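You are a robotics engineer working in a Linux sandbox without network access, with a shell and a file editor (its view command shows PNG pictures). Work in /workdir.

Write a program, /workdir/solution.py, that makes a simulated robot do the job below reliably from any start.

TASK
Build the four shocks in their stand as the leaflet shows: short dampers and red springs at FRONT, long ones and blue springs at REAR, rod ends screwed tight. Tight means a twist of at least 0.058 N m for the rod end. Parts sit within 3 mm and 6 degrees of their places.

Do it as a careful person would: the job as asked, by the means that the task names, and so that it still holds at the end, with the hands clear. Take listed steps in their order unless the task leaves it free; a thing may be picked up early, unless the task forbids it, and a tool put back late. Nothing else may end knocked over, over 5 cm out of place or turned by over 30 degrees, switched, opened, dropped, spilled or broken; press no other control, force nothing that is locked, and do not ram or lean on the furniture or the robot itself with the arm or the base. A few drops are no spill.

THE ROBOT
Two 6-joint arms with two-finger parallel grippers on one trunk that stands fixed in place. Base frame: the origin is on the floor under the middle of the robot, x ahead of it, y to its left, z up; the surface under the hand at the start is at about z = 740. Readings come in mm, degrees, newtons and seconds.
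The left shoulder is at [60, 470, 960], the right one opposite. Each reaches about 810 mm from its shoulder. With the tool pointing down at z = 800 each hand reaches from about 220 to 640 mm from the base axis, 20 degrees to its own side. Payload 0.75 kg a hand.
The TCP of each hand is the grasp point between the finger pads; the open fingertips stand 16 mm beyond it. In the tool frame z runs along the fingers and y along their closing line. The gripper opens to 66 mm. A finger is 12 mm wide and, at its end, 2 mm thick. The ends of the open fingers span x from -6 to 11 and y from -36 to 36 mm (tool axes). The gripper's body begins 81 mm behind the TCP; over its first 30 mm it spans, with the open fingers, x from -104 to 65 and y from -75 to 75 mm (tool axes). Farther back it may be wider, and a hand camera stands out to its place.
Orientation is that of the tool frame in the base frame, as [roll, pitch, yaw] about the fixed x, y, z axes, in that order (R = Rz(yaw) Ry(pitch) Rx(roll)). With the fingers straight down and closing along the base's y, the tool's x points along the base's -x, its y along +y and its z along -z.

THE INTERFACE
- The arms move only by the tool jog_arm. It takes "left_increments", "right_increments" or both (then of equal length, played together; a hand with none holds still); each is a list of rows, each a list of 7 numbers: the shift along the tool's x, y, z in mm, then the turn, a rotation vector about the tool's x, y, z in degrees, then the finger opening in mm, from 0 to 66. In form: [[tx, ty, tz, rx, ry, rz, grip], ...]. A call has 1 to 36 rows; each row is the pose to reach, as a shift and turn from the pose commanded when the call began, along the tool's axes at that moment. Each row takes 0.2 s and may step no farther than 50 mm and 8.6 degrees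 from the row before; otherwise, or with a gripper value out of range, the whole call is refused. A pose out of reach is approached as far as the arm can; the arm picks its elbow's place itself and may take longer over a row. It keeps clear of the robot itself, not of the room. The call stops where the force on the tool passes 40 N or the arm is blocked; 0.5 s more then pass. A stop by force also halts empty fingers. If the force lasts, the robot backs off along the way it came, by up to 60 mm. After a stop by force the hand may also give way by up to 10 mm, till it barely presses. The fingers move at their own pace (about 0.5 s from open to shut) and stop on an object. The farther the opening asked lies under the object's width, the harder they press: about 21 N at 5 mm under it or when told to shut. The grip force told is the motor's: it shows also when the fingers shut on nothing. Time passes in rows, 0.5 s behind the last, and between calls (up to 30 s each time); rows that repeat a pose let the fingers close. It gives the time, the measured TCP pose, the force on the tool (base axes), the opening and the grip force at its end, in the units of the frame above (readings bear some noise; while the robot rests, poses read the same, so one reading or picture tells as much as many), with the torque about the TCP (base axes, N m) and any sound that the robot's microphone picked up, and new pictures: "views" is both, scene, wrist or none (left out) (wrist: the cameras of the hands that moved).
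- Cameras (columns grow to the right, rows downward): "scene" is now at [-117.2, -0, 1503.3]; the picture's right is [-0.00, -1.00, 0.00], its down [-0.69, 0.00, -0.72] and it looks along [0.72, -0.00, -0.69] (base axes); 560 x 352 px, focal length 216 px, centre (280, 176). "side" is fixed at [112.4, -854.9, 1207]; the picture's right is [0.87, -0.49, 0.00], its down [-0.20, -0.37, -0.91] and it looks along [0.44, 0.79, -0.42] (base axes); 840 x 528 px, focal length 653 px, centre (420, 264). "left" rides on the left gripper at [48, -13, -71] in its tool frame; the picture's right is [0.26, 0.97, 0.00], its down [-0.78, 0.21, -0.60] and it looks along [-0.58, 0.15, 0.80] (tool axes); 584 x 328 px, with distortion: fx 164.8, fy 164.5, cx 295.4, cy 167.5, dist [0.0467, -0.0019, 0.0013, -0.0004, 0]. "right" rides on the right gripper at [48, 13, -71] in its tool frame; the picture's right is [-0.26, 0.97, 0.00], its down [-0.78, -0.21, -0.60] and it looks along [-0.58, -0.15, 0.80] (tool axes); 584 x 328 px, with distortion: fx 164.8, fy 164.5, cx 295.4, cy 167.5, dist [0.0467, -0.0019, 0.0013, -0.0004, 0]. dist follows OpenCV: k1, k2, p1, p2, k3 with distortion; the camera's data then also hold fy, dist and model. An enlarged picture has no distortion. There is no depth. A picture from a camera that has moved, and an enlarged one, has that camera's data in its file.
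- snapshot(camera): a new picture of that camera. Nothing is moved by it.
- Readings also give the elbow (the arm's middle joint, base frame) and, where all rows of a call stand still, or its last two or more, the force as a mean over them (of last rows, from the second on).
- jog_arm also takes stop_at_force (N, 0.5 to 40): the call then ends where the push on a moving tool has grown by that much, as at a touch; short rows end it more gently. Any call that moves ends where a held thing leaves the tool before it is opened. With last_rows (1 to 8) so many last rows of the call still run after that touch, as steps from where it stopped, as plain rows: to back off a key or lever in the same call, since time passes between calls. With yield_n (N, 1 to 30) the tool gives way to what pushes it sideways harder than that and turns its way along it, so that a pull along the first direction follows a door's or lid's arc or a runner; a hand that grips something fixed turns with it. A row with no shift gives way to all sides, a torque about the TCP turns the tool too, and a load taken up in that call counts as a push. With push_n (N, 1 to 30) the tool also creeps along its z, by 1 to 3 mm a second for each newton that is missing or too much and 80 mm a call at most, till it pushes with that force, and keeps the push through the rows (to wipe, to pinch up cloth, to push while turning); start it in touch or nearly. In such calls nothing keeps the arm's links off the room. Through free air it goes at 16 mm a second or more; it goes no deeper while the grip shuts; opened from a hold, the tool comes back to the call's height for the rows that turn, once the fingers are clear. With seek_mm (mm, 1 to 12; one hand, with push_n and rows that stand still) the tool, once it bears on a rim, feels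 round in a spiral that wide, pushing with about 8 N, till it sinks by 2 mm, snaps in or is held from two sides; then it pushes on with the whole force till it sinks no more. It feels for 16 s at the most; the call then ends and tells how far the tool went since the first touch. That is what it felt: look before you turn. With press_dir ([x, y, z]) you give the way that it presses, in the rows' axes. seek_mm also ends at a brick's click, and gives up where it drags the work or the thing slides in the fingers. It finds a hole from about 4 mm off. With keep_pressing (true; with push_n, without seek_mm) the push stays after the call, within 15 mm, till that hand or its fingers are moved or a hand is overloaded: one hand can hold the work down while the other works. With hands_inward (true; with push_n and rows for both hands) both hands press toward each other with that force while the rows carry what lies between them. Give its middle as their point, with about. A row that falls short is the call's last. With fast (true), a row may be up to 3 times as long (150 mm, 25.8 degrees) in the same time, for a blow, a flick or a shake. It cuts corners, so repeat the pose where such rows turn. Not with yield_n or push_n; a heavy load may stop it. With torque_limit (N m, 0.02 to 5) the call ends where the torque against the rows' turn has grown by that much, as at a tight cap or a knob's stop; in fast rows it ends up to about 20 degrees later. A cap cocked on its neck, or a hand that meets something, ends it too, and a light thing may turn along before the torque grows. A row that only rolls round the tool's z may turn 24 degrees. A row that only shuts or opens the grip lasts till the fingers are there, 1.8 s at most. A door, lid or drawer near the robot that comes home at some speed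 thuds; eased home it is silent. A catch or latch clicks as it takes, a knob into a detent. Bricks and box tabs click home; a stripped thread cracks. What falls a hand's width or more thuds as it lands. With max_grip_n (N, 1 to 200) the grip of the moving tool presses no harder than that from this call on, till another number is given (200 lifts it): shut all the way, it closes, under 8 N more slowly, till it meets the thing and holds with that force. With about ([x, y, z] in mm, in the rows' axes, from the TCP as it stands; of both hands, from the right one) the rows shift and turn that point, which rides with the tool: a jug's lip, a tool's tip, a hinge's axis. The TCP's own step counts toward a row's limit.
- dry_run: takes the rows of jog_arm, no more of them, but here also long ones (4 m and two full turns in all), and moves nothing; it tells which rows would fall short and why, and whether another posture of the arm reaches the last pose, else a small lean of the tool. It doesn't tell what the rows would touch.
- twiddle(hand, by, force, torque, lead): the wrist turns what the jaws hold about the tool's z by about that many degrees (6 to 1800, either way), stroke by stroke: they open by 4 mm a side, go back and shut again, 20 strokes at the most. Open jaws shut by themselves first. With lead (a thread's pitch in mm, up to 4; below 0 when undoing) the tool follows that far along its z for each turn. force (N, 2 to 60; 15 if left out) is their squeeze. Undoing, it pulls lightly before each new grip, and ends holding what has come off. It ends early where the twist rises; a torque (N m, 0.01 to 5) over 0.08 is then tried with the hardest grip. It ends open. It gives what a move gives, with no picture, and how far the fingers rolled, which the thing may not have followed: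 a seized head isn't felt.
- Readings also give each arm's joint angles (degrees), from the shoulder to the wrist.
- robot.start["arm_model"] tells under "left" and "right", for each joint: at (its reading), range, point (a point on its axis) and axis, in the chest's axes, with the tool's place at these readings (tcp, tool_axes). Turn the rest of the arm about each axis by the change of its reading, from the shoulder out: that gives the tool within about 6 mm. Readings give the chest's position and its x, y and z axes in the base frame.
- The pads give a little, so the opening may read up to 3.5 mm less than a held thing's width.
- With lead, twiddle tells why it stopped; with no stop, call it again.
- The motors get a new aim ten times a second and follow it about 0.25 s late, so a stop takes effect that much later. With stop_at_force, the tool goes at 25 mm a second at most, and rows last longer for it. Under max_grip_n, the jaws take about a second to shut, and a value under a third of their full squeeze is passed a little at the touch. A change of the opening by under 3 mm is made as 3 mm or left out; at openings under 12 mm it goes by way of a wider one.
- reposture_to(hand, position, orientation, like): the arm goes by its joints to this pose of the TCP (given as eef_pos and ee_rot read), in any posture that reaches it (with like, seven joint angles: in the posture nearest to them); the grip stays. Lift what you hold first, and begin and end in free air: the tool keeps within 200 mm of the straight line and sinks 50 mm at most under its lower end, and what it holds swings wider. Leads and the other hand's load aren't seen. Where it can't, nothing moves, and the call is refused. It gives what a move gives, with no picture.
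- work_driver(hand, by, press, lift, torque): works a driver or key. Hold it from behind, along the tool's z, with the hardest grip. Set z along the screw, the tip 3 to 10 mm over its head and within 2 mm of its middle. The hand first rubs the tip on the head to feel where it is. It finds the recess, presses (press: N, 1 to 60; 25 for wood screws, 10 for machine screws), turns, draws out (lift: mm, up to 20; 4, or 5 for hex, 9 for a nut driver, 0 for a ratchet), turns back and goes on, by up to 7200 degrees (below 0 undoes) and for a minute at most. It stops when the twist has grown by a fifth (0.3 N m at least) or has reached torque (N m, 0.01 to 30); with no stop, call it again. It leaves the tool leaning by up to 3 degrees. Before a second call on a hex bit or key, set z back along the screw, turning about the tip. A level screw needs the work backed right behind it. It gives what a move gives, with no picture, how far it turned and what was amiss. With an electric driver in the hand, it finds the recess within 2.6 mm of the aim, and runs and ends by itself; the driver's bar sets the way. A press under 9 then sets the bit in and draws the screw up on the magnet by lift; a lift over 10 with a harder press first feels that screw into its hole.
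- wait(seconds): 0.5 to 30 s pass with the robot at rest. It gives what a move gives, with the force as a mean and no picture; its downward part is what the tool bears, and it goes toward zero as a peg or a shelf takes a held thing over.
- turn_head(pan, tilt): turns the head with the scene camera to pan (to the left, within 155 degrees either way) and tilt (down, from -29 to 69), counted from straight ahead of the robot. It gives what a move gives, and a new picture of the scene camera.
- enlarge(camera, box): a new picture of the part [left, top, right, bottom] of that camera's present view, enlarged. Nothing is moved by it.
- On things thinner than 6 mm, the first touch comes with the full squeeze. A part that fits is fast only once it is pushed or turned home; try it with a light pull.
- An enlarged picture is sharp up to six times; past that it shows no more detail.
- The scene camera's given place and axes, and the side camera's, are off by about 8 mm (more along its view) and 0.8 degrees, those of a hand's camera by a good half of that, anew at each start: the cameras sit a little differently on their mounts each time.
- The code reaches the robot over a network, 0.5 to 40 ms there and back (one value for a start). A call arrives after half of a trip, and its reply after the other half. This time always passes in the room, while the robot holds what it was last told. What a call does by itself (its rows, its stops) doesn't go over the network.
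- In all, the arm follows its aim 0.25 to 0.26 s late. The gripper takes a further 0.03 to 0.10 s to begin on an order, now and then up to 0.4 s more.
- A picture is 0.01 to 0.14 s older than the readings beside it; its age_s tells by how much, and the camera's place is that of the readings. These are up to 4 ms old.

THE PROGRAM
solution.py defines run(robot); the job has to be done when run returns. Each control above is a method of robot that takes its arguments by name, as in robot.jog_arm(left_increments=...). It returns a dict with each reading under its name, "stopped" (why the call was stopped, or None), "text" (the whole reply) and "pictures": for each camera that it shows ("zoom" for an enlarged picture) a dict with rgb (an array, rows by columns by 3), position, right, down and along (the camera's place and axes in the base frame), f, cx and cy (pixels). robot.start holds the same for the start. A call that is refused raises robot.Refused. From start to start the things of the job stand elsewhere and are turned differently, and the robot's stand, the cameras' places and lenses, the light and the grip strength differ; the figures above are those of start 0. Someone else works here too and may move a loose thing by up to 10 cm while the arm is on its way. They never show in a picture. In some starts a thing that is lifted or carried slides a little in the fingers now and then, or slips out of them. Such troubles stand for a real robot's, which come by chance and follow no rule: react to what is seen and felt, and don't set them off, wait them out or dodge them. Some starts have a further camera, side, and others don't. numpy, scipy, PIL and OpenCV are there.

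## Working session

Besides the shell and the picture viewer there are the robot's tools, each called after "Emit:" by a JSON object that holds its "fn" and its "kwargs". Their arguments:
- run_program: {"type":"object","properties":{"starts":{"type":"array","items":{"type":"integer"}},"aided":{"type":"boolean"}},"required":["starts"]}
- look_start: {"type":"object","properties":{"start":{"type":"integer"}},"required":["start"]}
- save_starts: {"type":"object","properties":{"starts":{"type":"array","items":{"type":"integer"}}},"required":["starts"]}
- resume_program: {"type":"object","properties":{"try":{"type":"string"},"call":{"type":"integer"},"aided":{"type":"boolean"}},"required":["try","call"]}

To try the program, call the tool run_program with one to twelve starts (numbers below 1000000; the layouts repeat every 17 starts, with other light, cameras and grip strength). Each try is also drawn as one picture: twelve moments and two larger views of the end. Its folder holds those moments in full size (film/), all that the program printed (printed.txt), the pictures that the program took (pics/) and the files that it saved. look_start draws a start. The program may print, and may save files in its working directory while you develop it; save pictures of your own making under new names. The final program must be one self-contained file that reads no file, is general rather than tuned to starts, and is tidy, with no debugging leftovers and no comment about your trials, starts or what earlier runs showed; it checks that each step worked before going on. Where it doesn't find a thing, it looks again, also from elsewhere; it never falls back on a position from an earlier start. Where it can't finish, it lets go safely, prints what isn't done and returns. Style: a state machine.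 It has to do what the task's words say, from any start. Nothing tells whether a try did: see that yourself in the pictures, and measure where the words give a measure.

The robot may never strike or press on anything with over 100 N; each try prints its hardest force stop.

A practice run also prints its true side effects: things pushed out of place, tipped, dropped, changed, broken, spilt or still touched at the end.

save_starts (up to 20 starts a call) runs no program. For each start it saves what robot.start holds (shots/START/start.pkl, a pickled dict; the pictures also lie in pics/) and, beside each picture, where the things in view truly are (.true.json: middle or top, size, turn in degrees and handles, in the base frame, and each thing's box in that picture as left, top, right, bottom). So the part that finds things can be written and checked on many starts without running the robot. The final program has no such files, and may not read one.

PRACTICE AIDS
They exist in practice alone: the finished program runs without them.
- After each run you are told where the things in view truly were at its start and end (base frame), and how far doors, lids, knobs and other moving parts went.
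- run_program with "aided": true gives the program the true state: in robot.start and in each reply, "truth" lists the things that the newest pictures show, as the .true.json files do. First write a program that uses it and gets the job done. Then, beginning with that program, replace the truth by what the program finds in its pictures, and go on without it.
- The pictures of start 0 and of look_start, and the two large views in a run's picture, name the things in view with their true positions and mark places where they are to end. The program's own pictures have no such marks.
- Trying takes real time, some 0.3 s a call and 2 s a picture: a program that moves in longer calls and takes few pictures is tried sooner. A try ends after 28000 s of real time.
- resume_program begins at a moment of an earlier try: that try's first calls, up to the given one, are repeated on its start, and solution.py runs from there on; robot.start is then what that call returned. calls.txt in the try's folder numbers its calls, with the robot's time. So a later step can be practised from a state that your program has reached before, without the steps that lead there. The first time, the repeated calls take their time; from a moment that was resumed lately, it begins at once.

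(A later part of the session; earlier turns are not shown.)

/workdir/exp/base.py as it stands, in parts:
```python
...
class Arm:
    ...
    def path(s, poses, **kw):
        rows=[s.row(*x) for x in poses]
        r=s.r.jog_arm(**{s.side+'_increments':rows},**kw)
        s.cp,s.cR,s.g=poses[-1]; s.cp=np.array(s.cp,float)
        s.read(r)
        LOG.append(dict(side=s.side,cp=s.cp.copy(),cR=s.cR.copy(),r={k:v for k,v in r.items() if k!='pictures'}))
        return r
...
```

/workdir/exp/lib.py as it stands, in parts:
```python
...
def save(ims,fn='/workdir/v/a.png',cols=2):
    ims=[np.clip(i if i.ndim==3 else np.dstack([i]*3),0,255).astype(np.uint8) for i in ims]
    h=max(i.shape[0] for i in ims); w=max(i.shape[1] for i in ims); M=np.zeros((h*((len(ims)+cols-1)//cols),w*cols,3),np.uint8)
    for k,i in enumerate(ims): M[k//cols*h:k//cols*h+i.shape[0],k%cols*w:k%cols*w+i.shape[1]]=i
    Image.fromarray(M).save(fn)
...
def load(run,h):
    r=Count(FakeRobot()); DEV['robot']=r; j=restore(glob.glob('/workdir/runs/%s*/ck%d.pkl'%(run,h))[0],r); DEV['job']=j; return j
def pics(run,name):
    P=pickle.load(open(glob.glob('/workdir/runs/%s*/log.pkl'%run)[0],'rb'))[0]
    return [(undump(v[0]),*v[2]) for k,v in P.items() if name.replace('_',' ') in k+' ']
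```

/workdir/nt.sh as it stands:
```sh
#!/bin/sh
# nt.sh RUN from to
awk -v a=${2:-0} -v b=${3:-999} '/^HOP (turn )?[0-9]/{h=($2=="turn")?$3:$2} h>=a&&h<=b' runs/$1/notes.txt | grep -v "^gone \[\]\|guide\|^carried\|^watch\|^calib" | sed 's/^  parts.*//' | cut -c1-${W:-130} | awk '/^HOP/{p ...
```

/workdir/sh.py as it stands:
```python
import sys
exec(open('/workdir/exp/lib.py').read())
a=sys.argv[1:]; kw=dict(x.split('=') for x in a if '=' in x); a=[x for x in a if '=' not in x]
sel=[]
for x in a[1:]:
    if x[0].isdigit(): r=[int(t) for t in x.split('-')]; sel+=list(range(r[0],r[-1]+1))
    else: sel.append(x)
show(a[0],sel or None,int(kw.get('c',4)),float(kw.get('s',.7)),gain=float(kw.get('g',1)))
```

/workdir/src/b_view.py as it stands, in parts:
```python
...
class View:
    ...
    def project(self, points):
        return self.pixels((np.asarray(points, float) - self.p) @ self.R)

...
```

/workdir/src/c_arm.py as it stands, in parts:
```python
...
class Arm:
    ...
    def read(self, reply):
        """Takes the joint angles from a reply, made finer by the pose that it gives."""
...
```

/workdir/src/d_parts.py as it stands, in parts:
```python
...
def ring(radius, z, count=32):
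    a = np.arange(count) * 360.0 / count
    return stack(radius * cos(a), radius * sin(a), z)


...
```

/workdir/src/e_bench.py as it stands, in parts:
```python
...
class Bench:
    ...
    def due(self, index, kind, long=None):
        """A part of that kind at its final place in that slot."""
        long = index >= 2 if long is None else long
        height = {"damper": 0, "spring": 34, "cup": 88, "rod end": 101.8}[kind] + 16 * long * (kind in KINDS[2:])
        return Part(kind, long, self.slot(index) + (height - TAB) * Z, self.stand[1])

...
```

View /workdir/v/a.png

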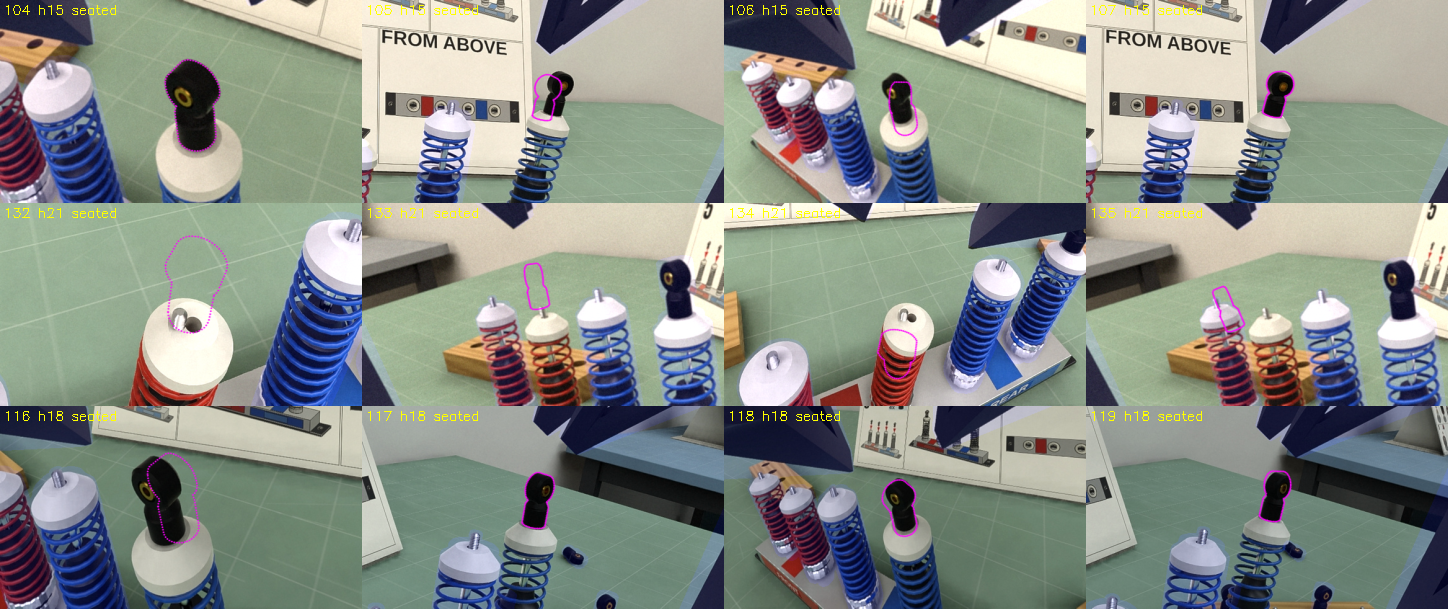

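```bash
cd /workdir; for s in 7 12 3 6 8 9; do echo "== $s"; W=100 ./nt.sh 037_start$s 0 99 | grep "^HOP [0-9]* c.*#" | sed 's/sight[^;]*; //; s/ c[0-9]* @[0-9]*//' | cut -c1-330; done; ls runs/037_start8/pics | wc -l; ls runs/037_start8/pics | tail -4
```

```text
== 7
HOP 11 c(329,-96) L -61/25>-37/25#1; grip 1.1 23.7; gauge 0.65 0.82 (0,0.3,-0.5) (-0.8,1.2,0); depth 19.4 23:(0.7,0.4,2.0)(1.6,0.2,-19.4); check 0.84 0.88 (-0.6,-4.7,0.6) (3.8,-2.3,0); 
HOP 12 c(444,-12) R 41/25>45/25#3; grip 0.46 23.8; gauge 0.72 0.88 (0.9,0.4,-0.5) (-0.5,-0.1,-0.1); depth 20.2 27:(-0.2,-0.8,2.2)(6.2,-1.1,-20.2); check 0.79 0.90 (0.3,-0.2,-0.4) (0.4,-0.3,0); 
HOP 13 c(595,-65) R 67/40>23/40#2; grip 0.78 23.5; gauge 0.76 0.88 (0.3,-0.2,-0.5) (-0.6,0.9,0); depth 16.6 23:(0.6,0.4,2.1)(1.7,-0.3,-16.6); check 0.70 0.80 (1.1,1.4,0) (-0.1,-0.8,0); 
HOP 14 c(610,57) L -37/30>-7/30#0; grip 0.87 23.4; gauge 0.76 0.89 (0.6,0.3,-1.6) (0.2,-0.1,0); depth 21.0 25:(-1.5,0.5,0.4)(4.5,1.0,-21.0); check 0.74 0.89 (-0.1,0,-0.2) (0.1,-0.5,0); 
== 12
HOP 12 c(399,3) L -52/25>-37/25#0; grip 1.0 23.8; gauge 0.66 0.91 (-0.9,-0.5,-0.6) (-0.1,0.3,0); depth 17.0 23:(-0.6,-0.4,-0.2)(1.0,-0.4,-17.0); check 0.75 0.88 (-0.1,0.3,-0.1) (-0.1,-0.5,0); 
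HOP 13 c(498,-187) R 66/20>45/20#3; grip 1.1 23.8; gauge 0.71 0.90 (1.2,0.5,-0.7) (-0.1,-0.6,0); depth 20.5 28:(-0.3,-0.4,-0.1)(5.6,-0.9,-20.5); check 0.73 0.89 (0.2,-0.6,-0.5) (0.3,-0.4,0); 
HOP 14 c(417,-320) R 164/30>68/30#2; grip 0.61 23.8; gauge 0.81 0.92 (0.7,0.5,-0.3) (-0.6,0,-0.1); depth 18.5 26:(-0.1,-0.5,2.3)(4.9,-0.4,-18.5); check 0.70 0.86 (0.4,0.5,-0.3) (0.3,-0.4,0); 
HOP 15 c(369,-394) R 160/40>15/40#1; grip 2.1 23.4; gauge 0.77 0.94 (0.6,-0.3,0.1) (-0.2,0.5,0); depth 15.9 22:(-2.2,0.5,2.2)(2.7,-0.1,-15.9); check 0.80 0.92 (-0.4,0.6,0.5) (0,-0.3,0); 
== 3
HOP 13 c(495,50) L -23/30>-23/30#0; grip 0.70 23.8; gauge 0.75 0.90 (-0.3,-0.9,-0.3) (-0.4,0.8,0); depth 17.6 24:(0,0.2,0.5)(3.4,-0.9,-17.6); check 0.80 0.92 (0,-0.4,-0.5) (-0.1,-0.5,0); 
HOP 14 c(389,-128) L -60/35>-30/35#1; grip 0.83 23.4; gauge 0.80 0.96 (-0.8,-0.5,-0.7) (0.3,1.0,0); depth 18.5 23:(-0.2,-0.6,2.2)(1.8,-0.7,-18.5); check 0.78 0.93 (-0.2,-0.3,-0.2) (0.2,-0.1,0); 
HOP 15 c(517,-365) R 59/25>37/25#3; grip 0.75 23.8; gauge 0.64 0.89 (0.5,0.5,-0.2) (0.1,0.4,0); depth 19.8 25:(-0.6,0.3,2.2)(3.4,-0.1,-19.8); check 0.79 0.94 (0.2,0.1,-0.4) (0.2,-0.4,0); 
HOP 16 c(712,-239) R 15/35>60/35#2; grip 0.40 23.6; gauge 0.72 0.90 (0.5,0.5,-0.2) (-1.1,-0.2,-0.1); depth 16.3 22:(-0.6,0,-0.1)(5.0,-0.8,-16.3); check 0.74 0.87 (0.3,0.1,-0.3) (0,-0.1,0); 
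== 6
HOP 11 c(561,-222) R 8/25>38/25#3; grip 0.62 23.5; gauge 0.71 0.92 (0.6,0.4,-0.6) (0,0,0); depth 17.6 24:(0.3,-0.1,1.7)(4.0,0.4,-17.6); check 0.76 0.92 (0.2,-0.3,-0.3) (0.1,-0.4,0); 
HOP 12 c(444,43) R 32/30>38/30#2; grip 0.42 23.5; gauge 0.73 0.89 (0.5,0.2,-0.2) (-0.9,0.7,0); depth 17.2 22:(0.4,-0.2,1.3)(2.8,-0.4,-17.2); check 0.77 0.89 (0.3,0.5,-0.2) (0.1,-0.7,0); 
HOP 13 c(502,-365) R -105/45>15/45#1; grip 0.88 23.8; gauge 0.70 0.94 (-0.3,0.1,0.2) (0.4,0.6,0); depth 16.2 21:(-0.6,0.3,1.3)(1.5,0,-16.2); check 0.76 0.92 (0.1,0.6,0) (-0.3,0.4,0); 
HOP 14 c(570,-100) R 89/40>53/40#0; grip 0.40 23.8; gauge 0.72 0.96 (0.2,0.4,-0.3) (-0.6,0.5,-0.1); depth 17.0 23:(-0.9,-0.9,0.3)(1.2,0.9,-17.0); check 0.76 0.92 (-0.4,0.1,-0.2) (-0.2,-0.1,0); 
== 8
HOP 11 c(290,-143) L -68/30>-45/30#2; 
HOP 12 c(536,-353) R 52/30>52/30#3; grip 0.44 23.5; gauge 0.71 0.93 (0.7,0.4,0) (-0.1,0.5,0.1); depth 17.1 23:(0.4,-0.3,1.6)(3.3,-1.0,-17.1); check 0.77 0.91 (-0.1,0.3,-0.3) (0,-0.4,0); 
HOP 13 c(290,-143) L -106/35>-68/35#2; grip 0.67 23.8; gauge 0.69 0.88 (-0.6,0.5,-0.5) (0.2,1.2,0); depth 17.0 22:(-0.1,-0.5,1.0)(1.5,0,-17.0); check 0.74 0.90 (0.4,0,-0.3) (0,-0.4,0); 
HOP 14 c(291,-202) L -66/45>-105/45#1; grip 0.98 23.5; gauge 0.74 0.93 (-0.4,0.5,-1.0) (0,1.0,-0.1); depth 17.1 22:(0,-0.5,0.8)(2.1,-1.0,-17.1); check 0.75 0.92 (-0.2,0.6,-0.3) (-0.2,0,0); 
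HOP 16 c(289,-70) L -68/20>-38/20#0; 
HOP 17 c(289,-70) L -121/20>-38/20#0; grip 0.75 23.5; gauge 0.64 0.90 (-1.6,1.0,-0.6) (0.9,0.2,0.1); depth 17.1 21:(-0.5,-0.6,0.6)(2.4,-0.3,-17.1); check 0.77 0.89 (0.2,0,-0.3) (0,-0.5,0); 
== 9
HOP 12 c(406,73) R 60/30>52/30#3; grip 1.6 23.3; gauge 0.59 0.92 (0.9,0.6,0) (0.2,-1.0,0); depth 18.5 25:(0.2,0.2,1.6)(4.7,-1.2,-18.5); check 0.76 0.90 (0,-0.4,-0.5) (0.2,-0.2,0); 
HOP 13 c(499,-316) R -36/40>30/40#2; grip 1.2 23.4; gauge 0.76 0.91 (0.4,0.2,0.4) (-0.7,0.6,0.1); depth 16.2 24:(-0.3,-0.1,1.8)(2.7,-0.1,-16.2); check 0.71 0.88 (-0.7,-0.1,0) (0.1,-0.6,0); 
HOP 14 c(290,142) L -120/20>-38/20#1; grip 0.51 23.5; gauge 0.69 0.90 (1.0,-0.6,0.1) (1.8,1.0,0.1); depth 18.7 23:(0.3,-0.2,2.4)(2.3,0.3,-18.7); check 0.76 0.86 (0.4,-0.7,-0.2) (-0.1,-0.7,0); 
HOP 16 c(354,-71) L -60/25>-68/25#0; grip 0.56 23.3; gauge 0.75 0.85 (0.4,-1.1,0.1) (0.7,0,0.1); depth 18.1 24:(-0.8,-0.2,1.0)(5.1,-1.9,-18.1); check 0.73 0.86 (-0.6,-0.4,0.1) (-0.4,-0.4,0); 
824
985_left.json
985_left.png
986_zoom.json
986_zoom.png
```

```bash
cd /workdir; grep -n "class GridLocator" -A110 src/b_view.py
```

```text
134:class GridLocator:
135-    """Finds a camera's pose over the mat from the mat's grid lines."""
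136-
137-    def __init__(self, view):
138-        self.view = view
139-        mat = view.mat
140-        smooth = cv2.GaussianBlur(view.rgb, (0, 0), 1.0)
141-        green = (norm(chroma(smooth) - chroma(mat)) < 0.13) & (smooth[..., 1] > 0.45 * mat[1])
142-        green = cv2.morphologyEx(green.astype(np.uint8), cv2.MORPH_CLOSE, np.ones((3, 3)))
143-        self.mat = cv2.erode(green, np.ones((5, 5)), borderValue=0).astype(np.float32)
144-        light = view.rgb.mean(2)
145-        around = cv2.medianBlur(np.clip(np.round(light), 0, 255).astype(np.uint8), 11).astype(np.float32)
146-        self.lines = np.clip(np.log((light + 4) / (around + 4)), -0.08, 0.15) * self.mat
147-
148-    def locate(self, doubt):
149-        """Refines the view's pose, which is good to doubt degrees; returns its standard errors or None."""
150-        view = self.view
151-        p, R = view.p, view.R
152-        for span in ([0.0, 3.0] if doubt <= 1 else [doubt]):
153-            for view.p, view.R in (self.guesses(span) if span else [(p, R)]):
154-                errors = self.refine()
155-                view.p = np.r_[p[:2] + wrap(view.p[:2] - p[:2], GRID), view.p[2]]
156-                if errors is not None and norm(rotvec(view.R @ R.T)) < 1.5 + 1.5 * span:
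157-                    return errors
158-            view.p, view.R = p, R
159-        return None
160-
161-    def line_rays(self):
162-        """Rays through the clearest line pixels."""
163-        smooth = cv2.GaussianBlur(self.lines, (0, 0), 1.0)
164-        dy, dx = np.gradient(smooth)
165-        xx, xy, yy = (cv2.GaussianBlur(a, (0, 0), 3.5) for a in (dx * dx, dx * dy, dy * dy))
166-        strength = np.maximum(smooth, 0) * np.hypot(xx - yy, 2 * xy) / (xx + yy + 1e-12)
167-        rows, columns = np.nonzero(cv2.erode(self.mat, np.ones((7, 7))))
168-        rays = self.view.rays(np.c_[columns, rows])
169-        steep = np.flatnonzero(rays[:, 2] < -0.5)
170-        best = steep[np.argsort(-strength[rows, columns][steep])[:min(len(steep) // 15, 2000)]]
171-        return rays[best[::len(best) // 500 + 1]]
172-
173-    def guesses(self, span):
174-        """Poses under which the line pixels fall on a lattice, the best first."""
175-        view, rays = self.view, self.line_rays()
176-        if len(rays) < 100:
177-            return []
178-        tilts, yaws = (1.2 * np.arange(-n, n + 1) for n in (int(span / 1.6 + 1), int(span / 1.1 + 1)))
179-        turns = rot(np.stack(np.meshgrid(tilts, tilts, yaws), -1).reshape(-1, 3))
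180-        seen = (turns @ rays.T).astype(np.float32)
181-        flat = seen[:, :2] / -seen[:, 2:]
182-        found = []
183-        for height in view.p[2] + np.arange(-4 - 1.6 * span, 6 + 1.6 * span, 4.0):
184-            phase = flat * np.float32(height * 2 * np.pi / GRID)
185-            waves = np.cos(phase).sum(2) + 1j * np.sin(phase).sum(2)
186-            score = np.sqrt(np.abs(waves)).sum(1)
187-            k = score.argmax()
188-            xy = view.p[:2] + wrap(-np.angle(waves[k]) / (2 * np.pi) * GRID - view.p[:2], GRID)
189-            found.append((score[k], np.r_[xy, height], turns[k] @ view.R))
190-        return [item[1:] for item in sorted(found, key=lambda item: -item[0])[:3]]
191-
192-    def pieces(self):
193-        """Half-cell pieces of grid line in view, each as a row of points."""
194-        view = self.view
195-        line, along = (a.ravel() for a in np.meshgrid(np.arange(-20, 21), np.arange(-20, 21, 0.5)))
196-        along = along[:, None] + np.linspace(0.04, 0.46, 12)
197-        line = line[:, None] + 0 * along
198-        xy = np.concatenate([np.stack([line, along], -1), np.stack([along, line], -1)])
199-        points = np.concatenate([(xy + np.round(view.p[:2] / GRID)) * GRID, 0 * xy[..., :1]], -1)
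200-        local = (points[:, 6] - view.p) @ view.R
201-        distance = norm(local)
202-        near = distance < min(2.8 * view.focal[0], 4 * view.p[2])
203-        return points[near & (local[:, 2] > 0.3 * distance) & view.inside(view.pixels(local))]
204-
205-    def refine(self):
206-        view = self.view
207-        pieces = self.pieces()
208-        if len(pieces) < 20:
209-            return None
210-        for reach in (4.0, 2.5, 2.0):
211-            uv = view.project(pieces)
212-            along = uv[:, -1] - uv[:, 0]
213-            across = unit(along[:, ::-1] * [-1, 1])
214-            offsets = np.arange(-reach - 1.5, reach + 1.51, 0.5)
215-            band = uv[:, :, None] + across[:, None, None] * offsets[:, None]
216-            clear = sample(self.mat, band).mean((1, 2)) > 0.8
217-            profile = ndimage.gaussian_filter1d(sample(self.lines, band).mean(1), 1.0, axis=1)
218-            peak = profile[:, 3:-3].argmax(1) + 3
219-            before, top, after = (profile[np.arange(len(peak)), peak + k] for k in (-1, 0, 1))
220-            shift = offsets[peak] + 0.25 * (before - after) / np.minimum(before - 2 * top + after, -1e-6)
221-            good = clear & (top > 0.008) & (top >= before) & (top >= after)
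222-            if good.sum() < 20:
223-                return None
224-            points, across = pieces[good].mean(1), across[good]
225-            seen = (view.project(points) * across).sum(1) + shift[good]
226-            quality = np.minimum(top[good] / 0.03, 1) ** 2 * np.minimum(norm(along[good]) / 12, 1)
227-
228-            def misfit(change):
229-                local = (points - view.p - change[:3]) @ (rot(change[3:]) @ view.R)
230-                return seen - (view.pixels(local) * across).sum(1)
231-
232-            for step in range(1, 7):
233-                error = misfit(np.zeros(6))
234-                slope = np.array([error - misfit(0.01 * e) for e in np.eye(6)]).T / 0.01
235-                weight = quality / (1 + (error / max(0.35, reach * 0.6 ** step)) ** 2) ** 2
236-                spread = np.linalg.inv(slope.T @ (slope * weight[:, None]) + 1e-4 * np.eye(6))
237-                change = spread @ (slope.T @ (weight * error))
238-                view.p, view.R = view.p + change[:3], rot(change[3:]) @ view.R
239-        fitting = (np.abs(error) < 0.6).sum()
240-        if fitting < 20 or fitting < 0.65 * clear.sum():
241-            return None
242-        return 0.2 * np.sqrt(np.diag(spread))
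243-
244-
```

```bash
cd /workdir; grep -A12 "^HOP 11" runs/037_start7/notes.txt | cut -c1-150; python3 sh.py 037_start7 h11_held h11_down h11_check c=3 s=.8
```

```text
HOP 11 c(329,-96) L -61/25>-37/25#1 c2 @674
sight 0.96 0.98 (-0.2,0.1,-0.1) (0.0,0.0,0.3)
grip 1.1 23.7
carried 23.7
watch 67.5 260.0 10.6
gauge 0.65 0.82 (0.0,0.3,-0.5) (-0.8,1.2,-0.0)
depth 19.4 23:(0.7,0.4,2.0)(1.6,0.2,-19.4)
check 0.84 0.88 (-0.6,-4.7,0.6) (3.8,-2.3,0.0)
HOP 12 c(444,-12) R 41/25>45/25#3 c2 @730
sight 0.92 0.95 (-0.2,-0.5,0.2) (0.0,0.0,-2.3)
grip 0.46 23.8
carried 23.8
watch -37.5 260.0 10.6
```

View /workdir/v/a.png

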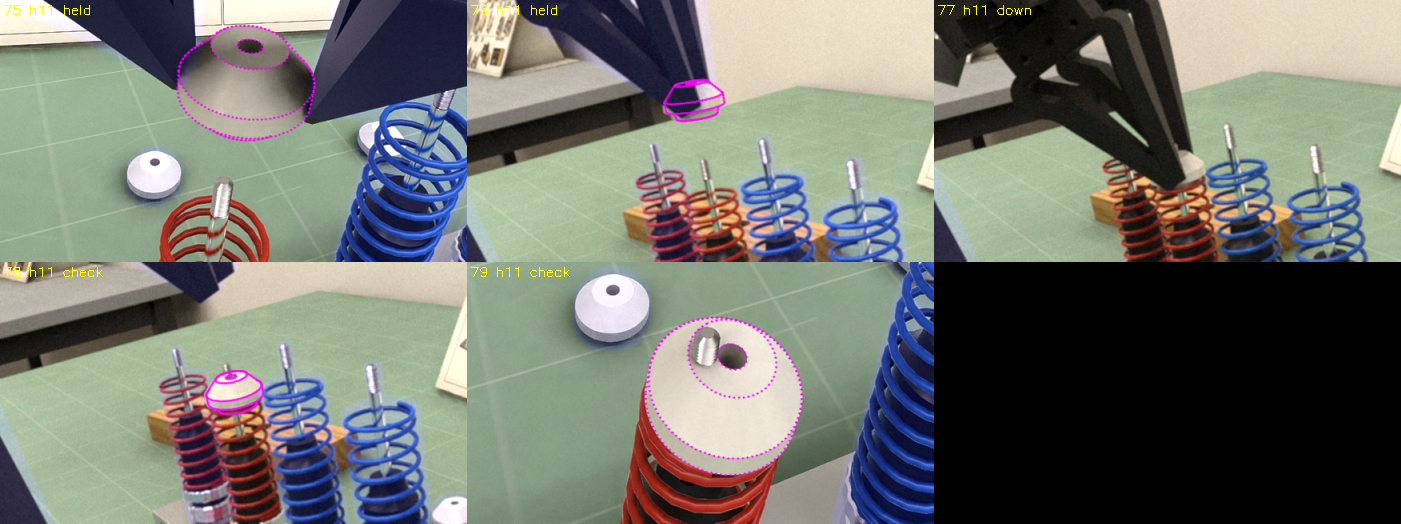

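```bash
cd /workdir; cat > /tmp/t.py <<'E'
exec(open('/workdir/exp/lib.py').read())
ims=[]
for run,h,name in (('037_start7',11,'h11_held'),('037_start7',15,'h15_seated'),('037_start8',18,'h18_seated')):
    job=load(run,h); b=job.bench
    print([ (A.side,A.drift) for A in job.arms])
    for v,p,R in pics(run,name)[:2]:
        I=np.clip(v.rgb,0,255).astype(np.uint8).copy()
        for i in range(4):
            d=b.due(i,'damper')
            for pts in (ring(2,d.height)+d.p, ring(12.5,34+58+d.extra)+d.p, ring(13,35)+d.p):
                for u in v.project(pts): cv2.circle(I,tuple(np.clip(u*16,-1e6,1e6).astype(int).tolist()),12,(255,0,255),-1,cv2.LINE_AA,4)
        ims.append(I[::-1,::-1]); print(v.p, v.R[:,2])
save(ims,cols=2)
for h in (12,16): print([ (A.side,A.drift) for A in load('037_start7',h).arms])
E
python3 /tmp/t.py
```

```text
[('right', array([ 0.03,  0.29,  0.05, -0.06,  0.02, -0.11])), ('left', array([-0.33, -0.13, -0.34, -0.04, -0.14,  0.05]))]
[435.67 116.95 207.27] [ 0.78 -0.4  -0.48]
[ 364.31 -234.62  204.67] [ 0.49  0.81 -0.33]
[('right', array([ 0.13, -0.33,  0.03, -0.  ,  0.07, -0.08])), ('left', array([-0.13, -0.07, -0.22, -0.01, -0.03,  0.02]))]
[439.45 -85.89 222.06] [ 0.74  0.53 -0.41]
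[226.69 167.14 219.57] [ 0.83 -0.45 -0.32]
[('right', array([-0.3 ,  0.26, -0.36,  0.02, -0.06,  0.1 ])), ('left', array([ 0.09,  0.13, -0.2 ,  0.02,  0.03,  0.04]))]
[440.9  -83.9  215.06] [ 0.77  0.55 -0.32]
[384.46 220.83 212.61] [ 0.5  -0.8  -0.33]
[('right', array([ 0.37,  0.32, -0.1 , -0.11,  0.08, -0.03])), ('left', array([ 0.08, -0.23,  0.24,  0.07,  0.08,  0.06]))]Traceback (most recent call last):
  File "/tmp/t.py", line 14, in <module>
    for h in (12,16): print([ (A.side,A.drift) for A in load('037_start7',h).arms])
                                                        ~~~~^^^^^^^^^^^^^^^^
  File "<string>", line 76, in load
IndexError: list index out of range
```

View /workdir/v/a.png

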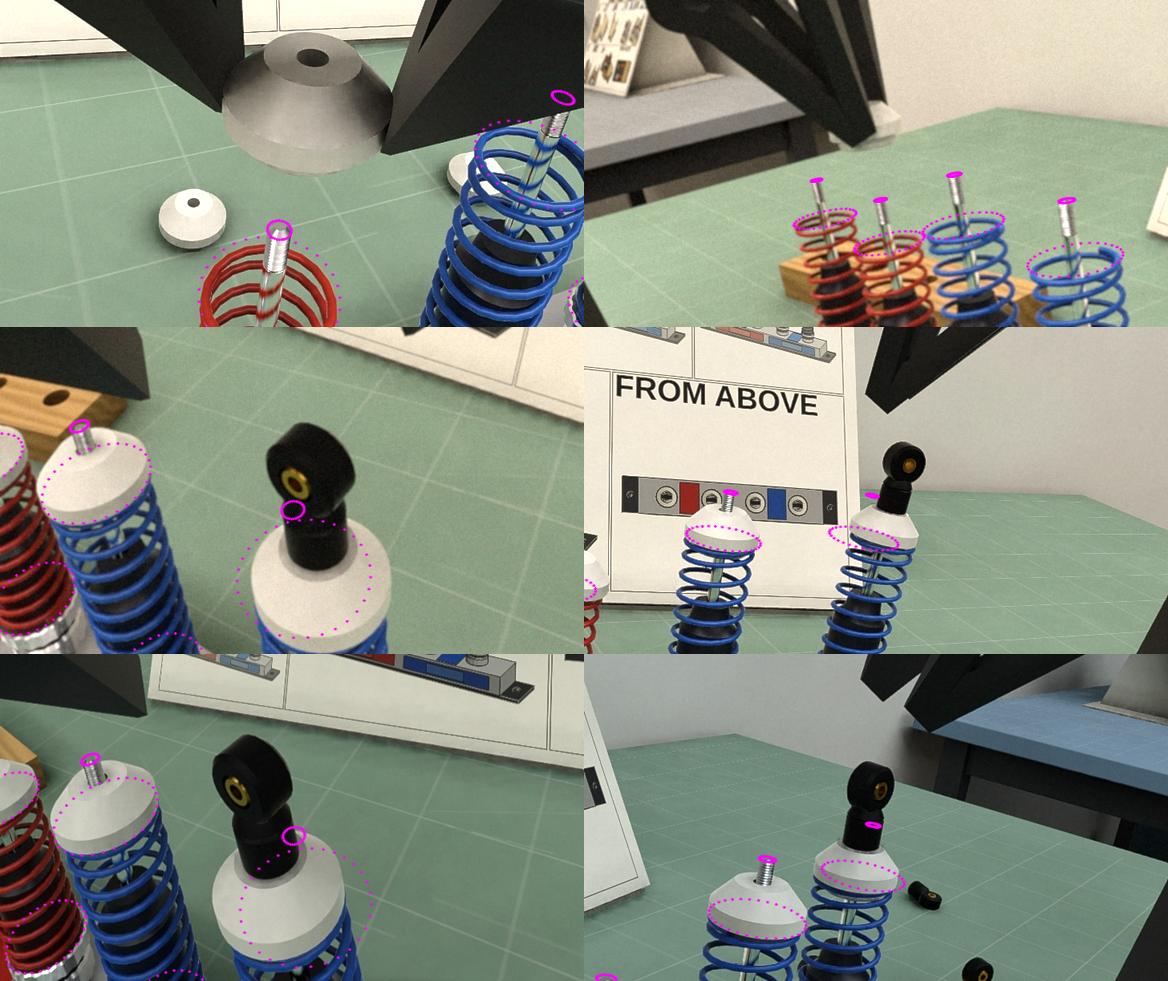

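```bash
cd /workdir; W=100 ./nt.sh 037_start3 0 99 | grep "^HOP [a-z0-9]* e\|^HOP turn" | sed 's/screwed \([0-9]* [0-9]\) ;[^;]*;/screwed \1;/g; s/TROUBLE/!!/g; s/the rod end//g' | cut -c1-420
```

```text
HOP 2 e_(588,-197) RP -98/-20>60/-20(294,-143)_ c47 @161; sight 0.69 0.43 (2.3,-0.5,0.3) (0,0,-6.9); !! pick  is not where it was; search 6 []; 
HOP 3 e_(602,-201) RP 172/-10>60/-10(286,-144)_ c81 @271; sight 0.89 0.99 (-0.3,0.1,-0.8) (0,0.0,1.5); grip 2.3 12.5; laid 2.5; search 4 []; 
HOP 17 e(572,-175) R 3/30>83/30#3 c5 @1096; sight 1.0 1.0 (0.3,1.1,-0.6) (0,0,6.4); grip 0.58 12.5; gauge 0.99 1.0 (0,0.0,-0.1) (0.1,-0.4,7.9); depth 1.8 12:(-1.2,-0.7,2.5)(0.8,-0.3,-1.8); first (-1.0,-0.8,-0.7) 12.5; screwed 24 2; seated 0.98 0.91 (0.4,0,-0.5) 0.39; 
HOP 18 e_(622,-438) R -114/-40>-60/55(355,-140) c22 @1284; sight 0.71 0.57 (1.5,-0.3,-0.3) (0,0,-13.3); grip 0.26 9.9; !! pick the fingers did not close on ; search 2 []; 
HOP 19 e_(631,-426) R 51/5>45/5(355,-210)_ c34 @1330; sight 0.93 0.99 (0.2,0.2,-0.5) (0,0,2.4); grip 0.88 13.9; laid -0.11; search 2 []; 
HOP 20 e_(356,-211) R 39/-40>-60/55(355,-140) c21 @1390; sight 0.95 0.99 (-0.2,-0.4,-0.5) (0,0,0.4); grip 0.61 12.5; gauge 1.0 1.0 (-0.3,0.1,-0.2) (-0.9,0.3,1.5); depth -0.07 29:(-0.2,-0.6,1.2)(-0.1,0.3,0.1); check 0.92 1.0 (-0.5,1.4,-0.1) (-2.0,1.4,1.1); 
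HOP 21 e(354,-138) L -60/35>8/35#0 c2 @1435; sight 0.98 1.0 (0.2,-0.5,-0.5) (0,0,-0.5); grip 1.00 12.5; gauge 0.93 0.94 (-0.9,-0.5,0.8) (-0.4,1.3,-1.7); depth 2.2 16:(-0.2,-0.7,1.6)(1.0,0.1,-2.2); first (-0.4,-0.4,-0.4) 12.5; screwed 24 2; seated 0.97 0.90 (0.1,-0.6,0.1) 0.63; 
HOP 22 e_(288,-145) R 53/-5>30/-5(290,0)_ c42 @1618; sight 0.88 0.98 (0,0.0,-0.2) (0,0.0,-0.6); grip 0.83 12.5; laid 0.59; search 4 []; 
HOP 23 e_(289,0) L -156/-40>45/55(355,140) c29 @1715; sight 0.98 0.99 (0.2,-0.2,-0.6) (0,0,-0.2); !! pick the left arm was held up: it fell short; 
HOP 24 e_(289,0) L 24/50>-135/-45(355,140) c35 @1734; sight 0.97 0.72 (-1.7,-0.5,0.8) (0,0,-0.7); !! pick something is in the way of ; search 4 []; 
HOP 25 e_(289,0) L -156/-40>45/55(355,140) c41 @1815; sight 0.98 0.98 (0.2,0,-0.6) (0,0,-0.4); !! pick the left arm was held up: it fell short; 
HOP 26 e_(289,0) L -156/5>-30/5(355,280)_ c41 @1833; sight 0.92 1.0 (-0.4,-0.3,0.1) (0,0.0,-0.3); grip 0.50 13.9; laid 0.71; search 2 []; 
HOP 27 e_(354,279) L -18/-40>45/55(355,140) c28 @1900; sight 0.98 0.99 (0.1,0.6,-0.8) (0,0,-1.3); grip 0.44 12.5; gauge 1.00 1.0 (-2.3,0.7,0.1) (5.7,6.9,-1.2); gauge 1.00 1.0 (-0.1,-0.1,0) (0.6,0.2,-0.9); depth 0.49 48:(0.9,-0.2,2.0)(0.3,0.3,-0.5); check 0.92 1.0 (-2.2,2.3,-2.1) (-0.1,0.1,2.1); 
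HOP 28 e(352,142) R 45/40>90/40#2 c9 @1951; sight 0.98 1.0 (1.2,-2.2,-0.2) (0,0.0,-0.1); grip 0.52 12.5; gauge 1.0 0.98 (-0.2,0.1,0.4) (0.7,-0.9,-1.2); depth -1.0 6:(0.2,0.1,0.6)(-0.7,-0.2,1.0); gauge 1.0 1.0 (0.4,-0.7,0) (-0.4,-0.3,-0.8); depth -0.17 6:(-0.3,-2.1,0.3)(1.0,-0.9,0.2); first (0.9,-0.4,-1.2) 12.5; screwed 25 2; seated 0.94 0.92 (0.1,0,-0.3) 0.73; 
HOP 29 e_(627,-301) RP 38/10>53/10(351,-144)_ c79 @2146; sight 0.94 0.92 (-0.3,-0.1,-0.3) (0,0,-0.8); grip 2.3 15.8; laid -10.3; search 4 []; 
HOP 30 e_(356,-138) RP 60/0>53/0(286,-214)_ c76 @2243; sight 0.99 0.78 (0.3,0.2,-0.6) (0,0,-0.3); grip 1.2 15.6; STOPPED 2264 stopped in row 1 (right hand): the force on the tool passed its limit at 45 N (the read; !! lay_down the right arm was held up: stopped in row 1 (right hand): the force on the tool pas; 
HOP away e_(357,-138) RP 60/0>53/-5(413,-78)_ c2 @2267; laid -10.9; search 2 []; 
HOP 31 e_(418,-79) RP 60/0>60/0(287,-145)_ c76 @2315; sight 0.96 0.81 (0,0.0,-0.4) (0,0,0.2); grip 1.8 15.2; laid 2.1; search 4 []; 
HOP 32 e_(286,-145) RP 60/5>52/5(351,-144)_ c42 @2411; sight 0.85 0.98 (0.1,0.2,-0.2) (0,0,-0.7); grip 0.73 12.5; laid 0.51; search 2 []; 
HOP 33 e_(351,-145) R 52/10>60/10(290,70)_ c42 @2472; sight 0.95 0.98 (-0.1,0.3,-0.1) (0,0,-0.6); grip 0.57 12.5; laid 0.60; search 4 []; 
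HOP 34 e_(290,68) L -118/-40>-30/55(290,-140) c30 @2567; sight 0.98 0.99 (0.2,0,-0.5) (0,0,0); grip 0.55 12.3; gauge 1.0 1.0 (-1.9,0,-1.7) (-0.8,2.0,-0.3); depth -28.7 73:(0.1,-0.6,2.2)(10.2,0.1,28.7); gauge 1.0 1.0 (-0.3,0,0) (0.6,-0.1,-1.2); depth -26.9 9:(9.0,2.7,26.9); gauge 1.00 1.0 (-0.1,0.1,0.1) (0,0.6,-2.1); depth -28.9 11:(9.7,1.6,28.9); gauge 1.00 0.97 (0.3,0,-0.1) (0.9,-0.4,-1.6); depth -28.4 14:(9.6,1.1,2
HOP away e(296,-154) LP -29/57>-75/-35(351,149)_ c2 @2677; !! lay_down the left arm was held up: it fell short; 
HOP away e(296,-154) LP -29/57>-75/-35(351,149)_ c2 @2683; laid 1.4; search 2 []; 
HOP 35 e_(352,148) L -74/-10>-30/-10(355,280)_ c41 @2732; sight 0.95 0.98 (0,-0.1,-0.4) (0,0,-0.2); grip 0.81 12.3; laid 0.77; search 4 []; 
HOP 36 e_(354,279) L -25/-40>-30/55(290,-140) c29 @2830; sight 0.98 0.99 (0,0.5,-0.8) (0,0,-0.6); grip 0.88 13.7; STOPPED 2839 stopped in row 8 (left hand): the held thing left the tool; the commanded pose is now t; SOUND 2839 heard: thud ['rise', 'move', 'glide', 'send']; !! carry the left arm was held up: stopped in row 8 (left hand): the held thing left the tool; ; search 6 [('rod end', 1)]; search 6 [('rod end', 
```

```bash
cd /workdir; W=100 ./nt.sh 037_start6 0 99 | grep "^HOP [a-z0-9]* e\|^HOP turn" | sed 's/screwed \([0-9]* [0-9]\) ;[^;]*;/screwed \1;/g; s/TROUBLE/!!/g; s/the rod end//g; s/gauge [^;]*; //g; s/\(depth [-0-9.]*\) [^;]*;/\1;/g' | cut -c1-330; grep -n "^  parts" runs/037_start6/notes.txt | sed -n '1p;$p' | cut -c1-300
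```

```text
HOP 1 e_(573,-159) RP 22/15>22/15(352,-134)_ c46 @148; sight 0.88 0.93 (0,0,-0.4) (0,0,1.4); grip 0.72 24.0; laid 1.00; search 2 []; 
HOP 15 e(692,-247) R -1/35>45/35(420,70) c18 @945; sight 1.0 1.0 (0,0.3,-0.3) (0,0.0,61.2); 
HOP 16 e(692,-247) R -120/-40>15/-40(290,-140) c21 @949; sight 0.97 1.0 (-0.6,0.5,-0.1) (0,0,-1.3); grip 2.5 9.7; !! pick the fingers did not close on ; search 4 []; 
HOP 17 e_(353,-132) R 113/-40>120/55(355,-70) c21 @1033; sight 0.93 0.99 (0.2,-0.1,-0.6) (0,0,-0.1); grip 0.62 12.4; depth 0.12; check 0.92 1.0 (-1.9,-1.7,-2.0) (0,0,-2.5); 
HOP 18 e(353,-71) L -60/25>0/25#0 c1 @1077; sight 0.97 1.0 (1.4,2.0,-0.2) (0,0.0,0.2); grip 0.48 12.4; !! place  does not show between the fingers; 
HOP away e(504,83) LP 0/25>-90/25(355,67) c2 @1097; laid -0.84; search 2 []; 
HOP 19 e(351,64) R 91/25>83/25#3 c2 @1150; sight 0.95 1.0 (0,-0.2,-0.4) (0,0,-0.6); grip 0.83 12.4; depth 1.7; first (1.0,-0.5,-0.4) 12.4; screwed 24 2; seated 0.99 1.0 (0,0,-0.6) 0.39; 
HOP 20 e_(579,-359) R -44/0>30/0(355,-280)_ c33 @1330; sight 0.96 0.95 (-0.4,0.3,-0.3) (0,0,1.1); grip 0.75 13.8; laid 0.03; search 2 []; 
HOP 21 e_(354,-279) R 27/-40>120/55(355,-70) c20 @1392; sight 0.97 0.99 (0,0.1,-0.7) (0,0,0.8); grip 0.66 12.7; depth -0.12; check 0.91 0.99 (-1.2,-0.6,-1.6) (0.2,-0.1,-3.6); 
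HOP 22 e(353,-70) L -60/25>0/25#0 c1 @1437; sight 0.97 1.0 (1.0,1.1,-0.2) (0,0.0,0); grip 1.0 12.4; depth 2.4; first (-0.1,-0.6,-0.9) 12.4; screwed 24 2; seated 0.95 0.90 (-0.1,-0.5,0.2) 0.54; 
HOP 23 e_(711,-209) RP 7/45>-105/45(349,-207)_ c55 @1625; sight 0.93 0.97 (-0.4,1.1,-0.6) (0,0,-4.7); grip 2.3 24.3; laid 2.3; search 2 []; 
HOP 24 e_(348,-207) R 151/-40>30/55(290,140) c23 @1685; sight 0.94 0.98 (0.2,0.2,-0.6) (0,0,0.8); grip 1.8 12.7; depth -18.6; depth -10.8; depth -5.8; depth -15.0; depth -23.2; !! place  does not go home; 
HOP away e(299,159) RP 31/55>52/-30(348,-147)_ c2 @1806; !! lay_down the right arm was held up: it fell short; 
HOP away e(299,159) RP 31/55>52/-30(348,-147)_ c2 @1812; laid 1.0; search 2 []; 
HOP 25 e_(350,-146) R 63/-10>30/-10(355,-280)_ c34 @1862; sight 0.90 0.95 (0,0.4,-0.1) (0,0,0.3); grip 0.81 12.7; laid 0.76; search 2 []; 
HOP 26 e_(354,-280) R 32/-40>30/55(290,140) c21 @1925; sight 0.97 0.99 (0,0.1,-0.6) (0,0,0.7); grip 0.44 13.8; depth -18.8; depth -15.3; depth -16.4; depth -12.9; depth -8.3; !! place  does not go home; 
HOP away e(312,143) RP 30/54>75/-35(352,-147)_ c2 @2036; !! lay_down the right arm was held up: it fell short; 
HOP away e(312,143) RP 30/54>75/-35(352,-147)_ c2 @2042; laid 1.1; search 2 []; 
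HOP 27 e_(353,-146) R 66/-5>30/-5(355,-280)_ c34 @2091; sight 0.91 0.95 (0.2,0.1,-0.4) (0,0,0.8); grip 0.68 12.7; laid 0.37; search 2 []; 
HOP 28 e_(354,-280) R 29/-40>30/55(290,140) c21 @2155; sight 0.97 0.99 (0.1,0,-0.7) (0,0,0.8); grip 0.61 12.7; depth -14.5; depth -16.4; depth -20.8; depth -12.3; depth -12.3; !! place  does not go home; 
HOP away e(308,137) RP 30/55>75/-35(353,-148)_ c2 @2257; !! lay_down the right arm was held up: it fell short; 
HOP away e(308,137) RP 30/55>75/-35(353,-148)_ c2 @2263; laid 1.5; search 2 []; 
HOP 29 e_(353,-147) R 78/-40>30/55(290,140) c24 @2312; sight 0.83 0.98 (0.1,-0.1,-0.6) (0,0,0.2); grip 0.25 12.4; depth -17.1; depth -19.5; depth -12.6; depth -12.1; depth -9.9; !! place  does not go home; 
HOP away e(314,145) RP 30/54>75/-35(352,-149)_ c2 @2432; !! lay_down the right arm was held up: it fell short; 
HOP away e(314,145) RP 30/54>75/-35(352,-149)_ c2 @2438; laid 1.2; search 2 []; 
HOP 30 e_(352,-147) R 87/-40>30/55(290,140) c22 @2492; sight 0.87 0.98 (0.2,-0.1,-0.6) (0,0,0.4); grip 0.52 12.4; depth -15.5; depth -11.1; depth -13.5; depth -8.3; depth -10.2; !! place  does not go home; 
HOP away e(314,141) RP 30/53>75/-35(352,-149)_ c2 @2610; !! lay_down the right arm was held up: it fell short; 
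HOP away e(314,141) RP 30/53>75/-35(352,-149)_ c2 @2616; laid 1.0; search 2 []; 
HOP 31 e_(353,-147) R 79/-40>30/55(290,140) c24 @2665; sight 0.84 0.98 (0.1,-0.1,-0.6) (0,0,0.1); grip 0.47 12.4; depth -17.8; depth -13.2; depth -14.2; depth -14.3; depth -14.9; !! place  does not go home; 
HOP away e(306,142) RP 31/55>75/-35(352,-147)_ c2 @2770; !! lay_down the right arm was held up: it fell short; 
HOP away e(306,142) RP 31/55>75/-35(352,-147)_ c2 @2776; laid 1.6; search 4 []; 
HOP 32 e_(351,-146) R 77/-40>30/55(290,140) c25 @2861; sight 0.85 0.98 (0,-0.1,-0.7) (0,0,-0.5); grip 0.56 12.4; depth -17.6; depth -16.4; depth -14.8; depth -15.7; depth -18.8; !! place  does not go home; 
HOP away e(316,140) RP 30/55>75/-35(353,-148)_ c2 @2967; !! lay_down the right arm was held up: it fell short; 
HOP away e(316,140) RP 30/55>75/-35(353,-148)_ c2 @2973; laid 1.6; search 2 []; 
HOP 33 e_(352,-147) R 78/-40>30/55(290,140) c24 @3022; sight 0.83 0.98 (0.1,-0.1,-0.6) (0,0,0); grip 0.51 12.7; depth -14.8; depth -18.6; depth -12.6; depth -8.6; depth -7.1; !! place  does not go home; 
HOP away e(321,146) RP 29/52>90/-40(355,-148)_ c2 @3164; laid 1.1; STOPPED 3175 stopped in row 2 (right hand): the force on the tool passed its limit at 40 N (the read; !! lay_down the right arm was held up: stopped in row 2 (right hand): the force on the tool pas; 
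HOP away e(321,146) RP 29/52>90/-40(355,-148)_ c2 @3178; laid 0.82; search 2 []; 
HOP 34 e_(355,-149) R 81/-40>30/55(290,140) c23 @3232; sight 0.84 0.97 (0.1,-0.1,-0.6) (0,0,-0.2); grip 0.60 13.8; depth -28.5; depth -28.1; depth -22.4; depth -24.2; depth -2.1; !! place  does not go home; 
HOP away e(295,142) RP 27/57>90/-40(354,-152)_ c2 @3368; !! lay_down the right arm was held up: it fell short; 
HOP away e(295,142) RP 27/57>90/-40(354,-152)_ c2 @3374; laid 1.0; search 2 []; 
HOP 35 e_(354,-151) R 99/-40>30/55(290,140) c22 @3422; sight 0.84 0.98 (0.1,0,-0.5) (0,0,-0.5); grip 0.34 12.4; depth -11.7; depth -12.5; depth -12.8; depth -15.4; depth -17.1; !! place  does not go home; 
HOP away e(306,137) RP 30/55>75/-35(352,-149)_ c2 @3521; !! lay_down the right arm was held up: it fell short; 
HOP away e(306,137) RP 30/55>75/-35(352,-149)_ c2 @3527; laid 1.3; search 2 []; 
7:  parts d(585,289,60) D(585,337,68) d(585,385,60) D(586,241,68) c(444,43,7) c(561,-222,7) c(570,-100,7) c(502,-365,6) S(566,142,36) s(504,410,28) e_(575,-164,4) S(556,187,37) s(507,216,29) e_(574,-355,4) e(692,-247,26) e_(712,-203,19)
501:  parts e(709,-263,12) e_(351,-153,4)
```

```bash
cd /workdir; ls start0/pics; python3 -c "
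from PIL import Image
a=Image.open('runs/037_start12/film.png'); print(a.size); a.resize((a.width*2//3,a.height*2//3)).save('v/a.png')"
```

```text
000_left.json
000_left.png
000_right.json
000_right.png
000_scene.json
000_scene.png
000_side.json
000_side.png
(1280, 1000)
```

View /workdir/v/a.png

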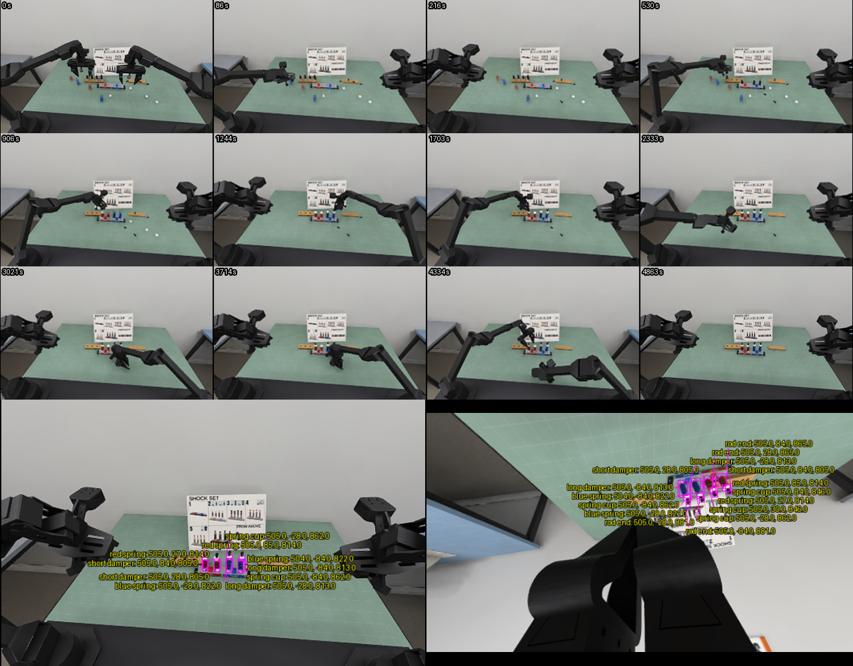

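```bash
cd /workdir; python3 -c "
from PIL import Image
a=Image.open('start0/pics/000_scene.png').resize((1120,704)); b=Image.open('shots/0/pics/000_side.png') if __import__('os').path.exists('shots/0/pics/000_side.png') else Image.open('start0/pics/000_side.png')
import numpy as np
f=lambda i:Image.fromarray((255*(np.array(i.convert('RGB'))/255)**0.5).astype('uint8'))
c=Image.new('RGB',(1120+420,704)); c.paste(f(a),(0,0)); c.paste(f(b).crop((0,0,420,528)),(1120,0)); c.save('v/a.png')"; cat start0/pics/000_scene.json | cut -c1-400
```

```text
{"position": [-117.2, -0.0, 1503.3], "right": [-0.0002, -1.0, 0.0], "down": [-0.6934, 0.0001, -0.7205], "along": [0.7205, -0.0001, -0.6934], "f": 216.2, "cx": 280.0, "cy": 176.0, "age_s": 0.031}
```

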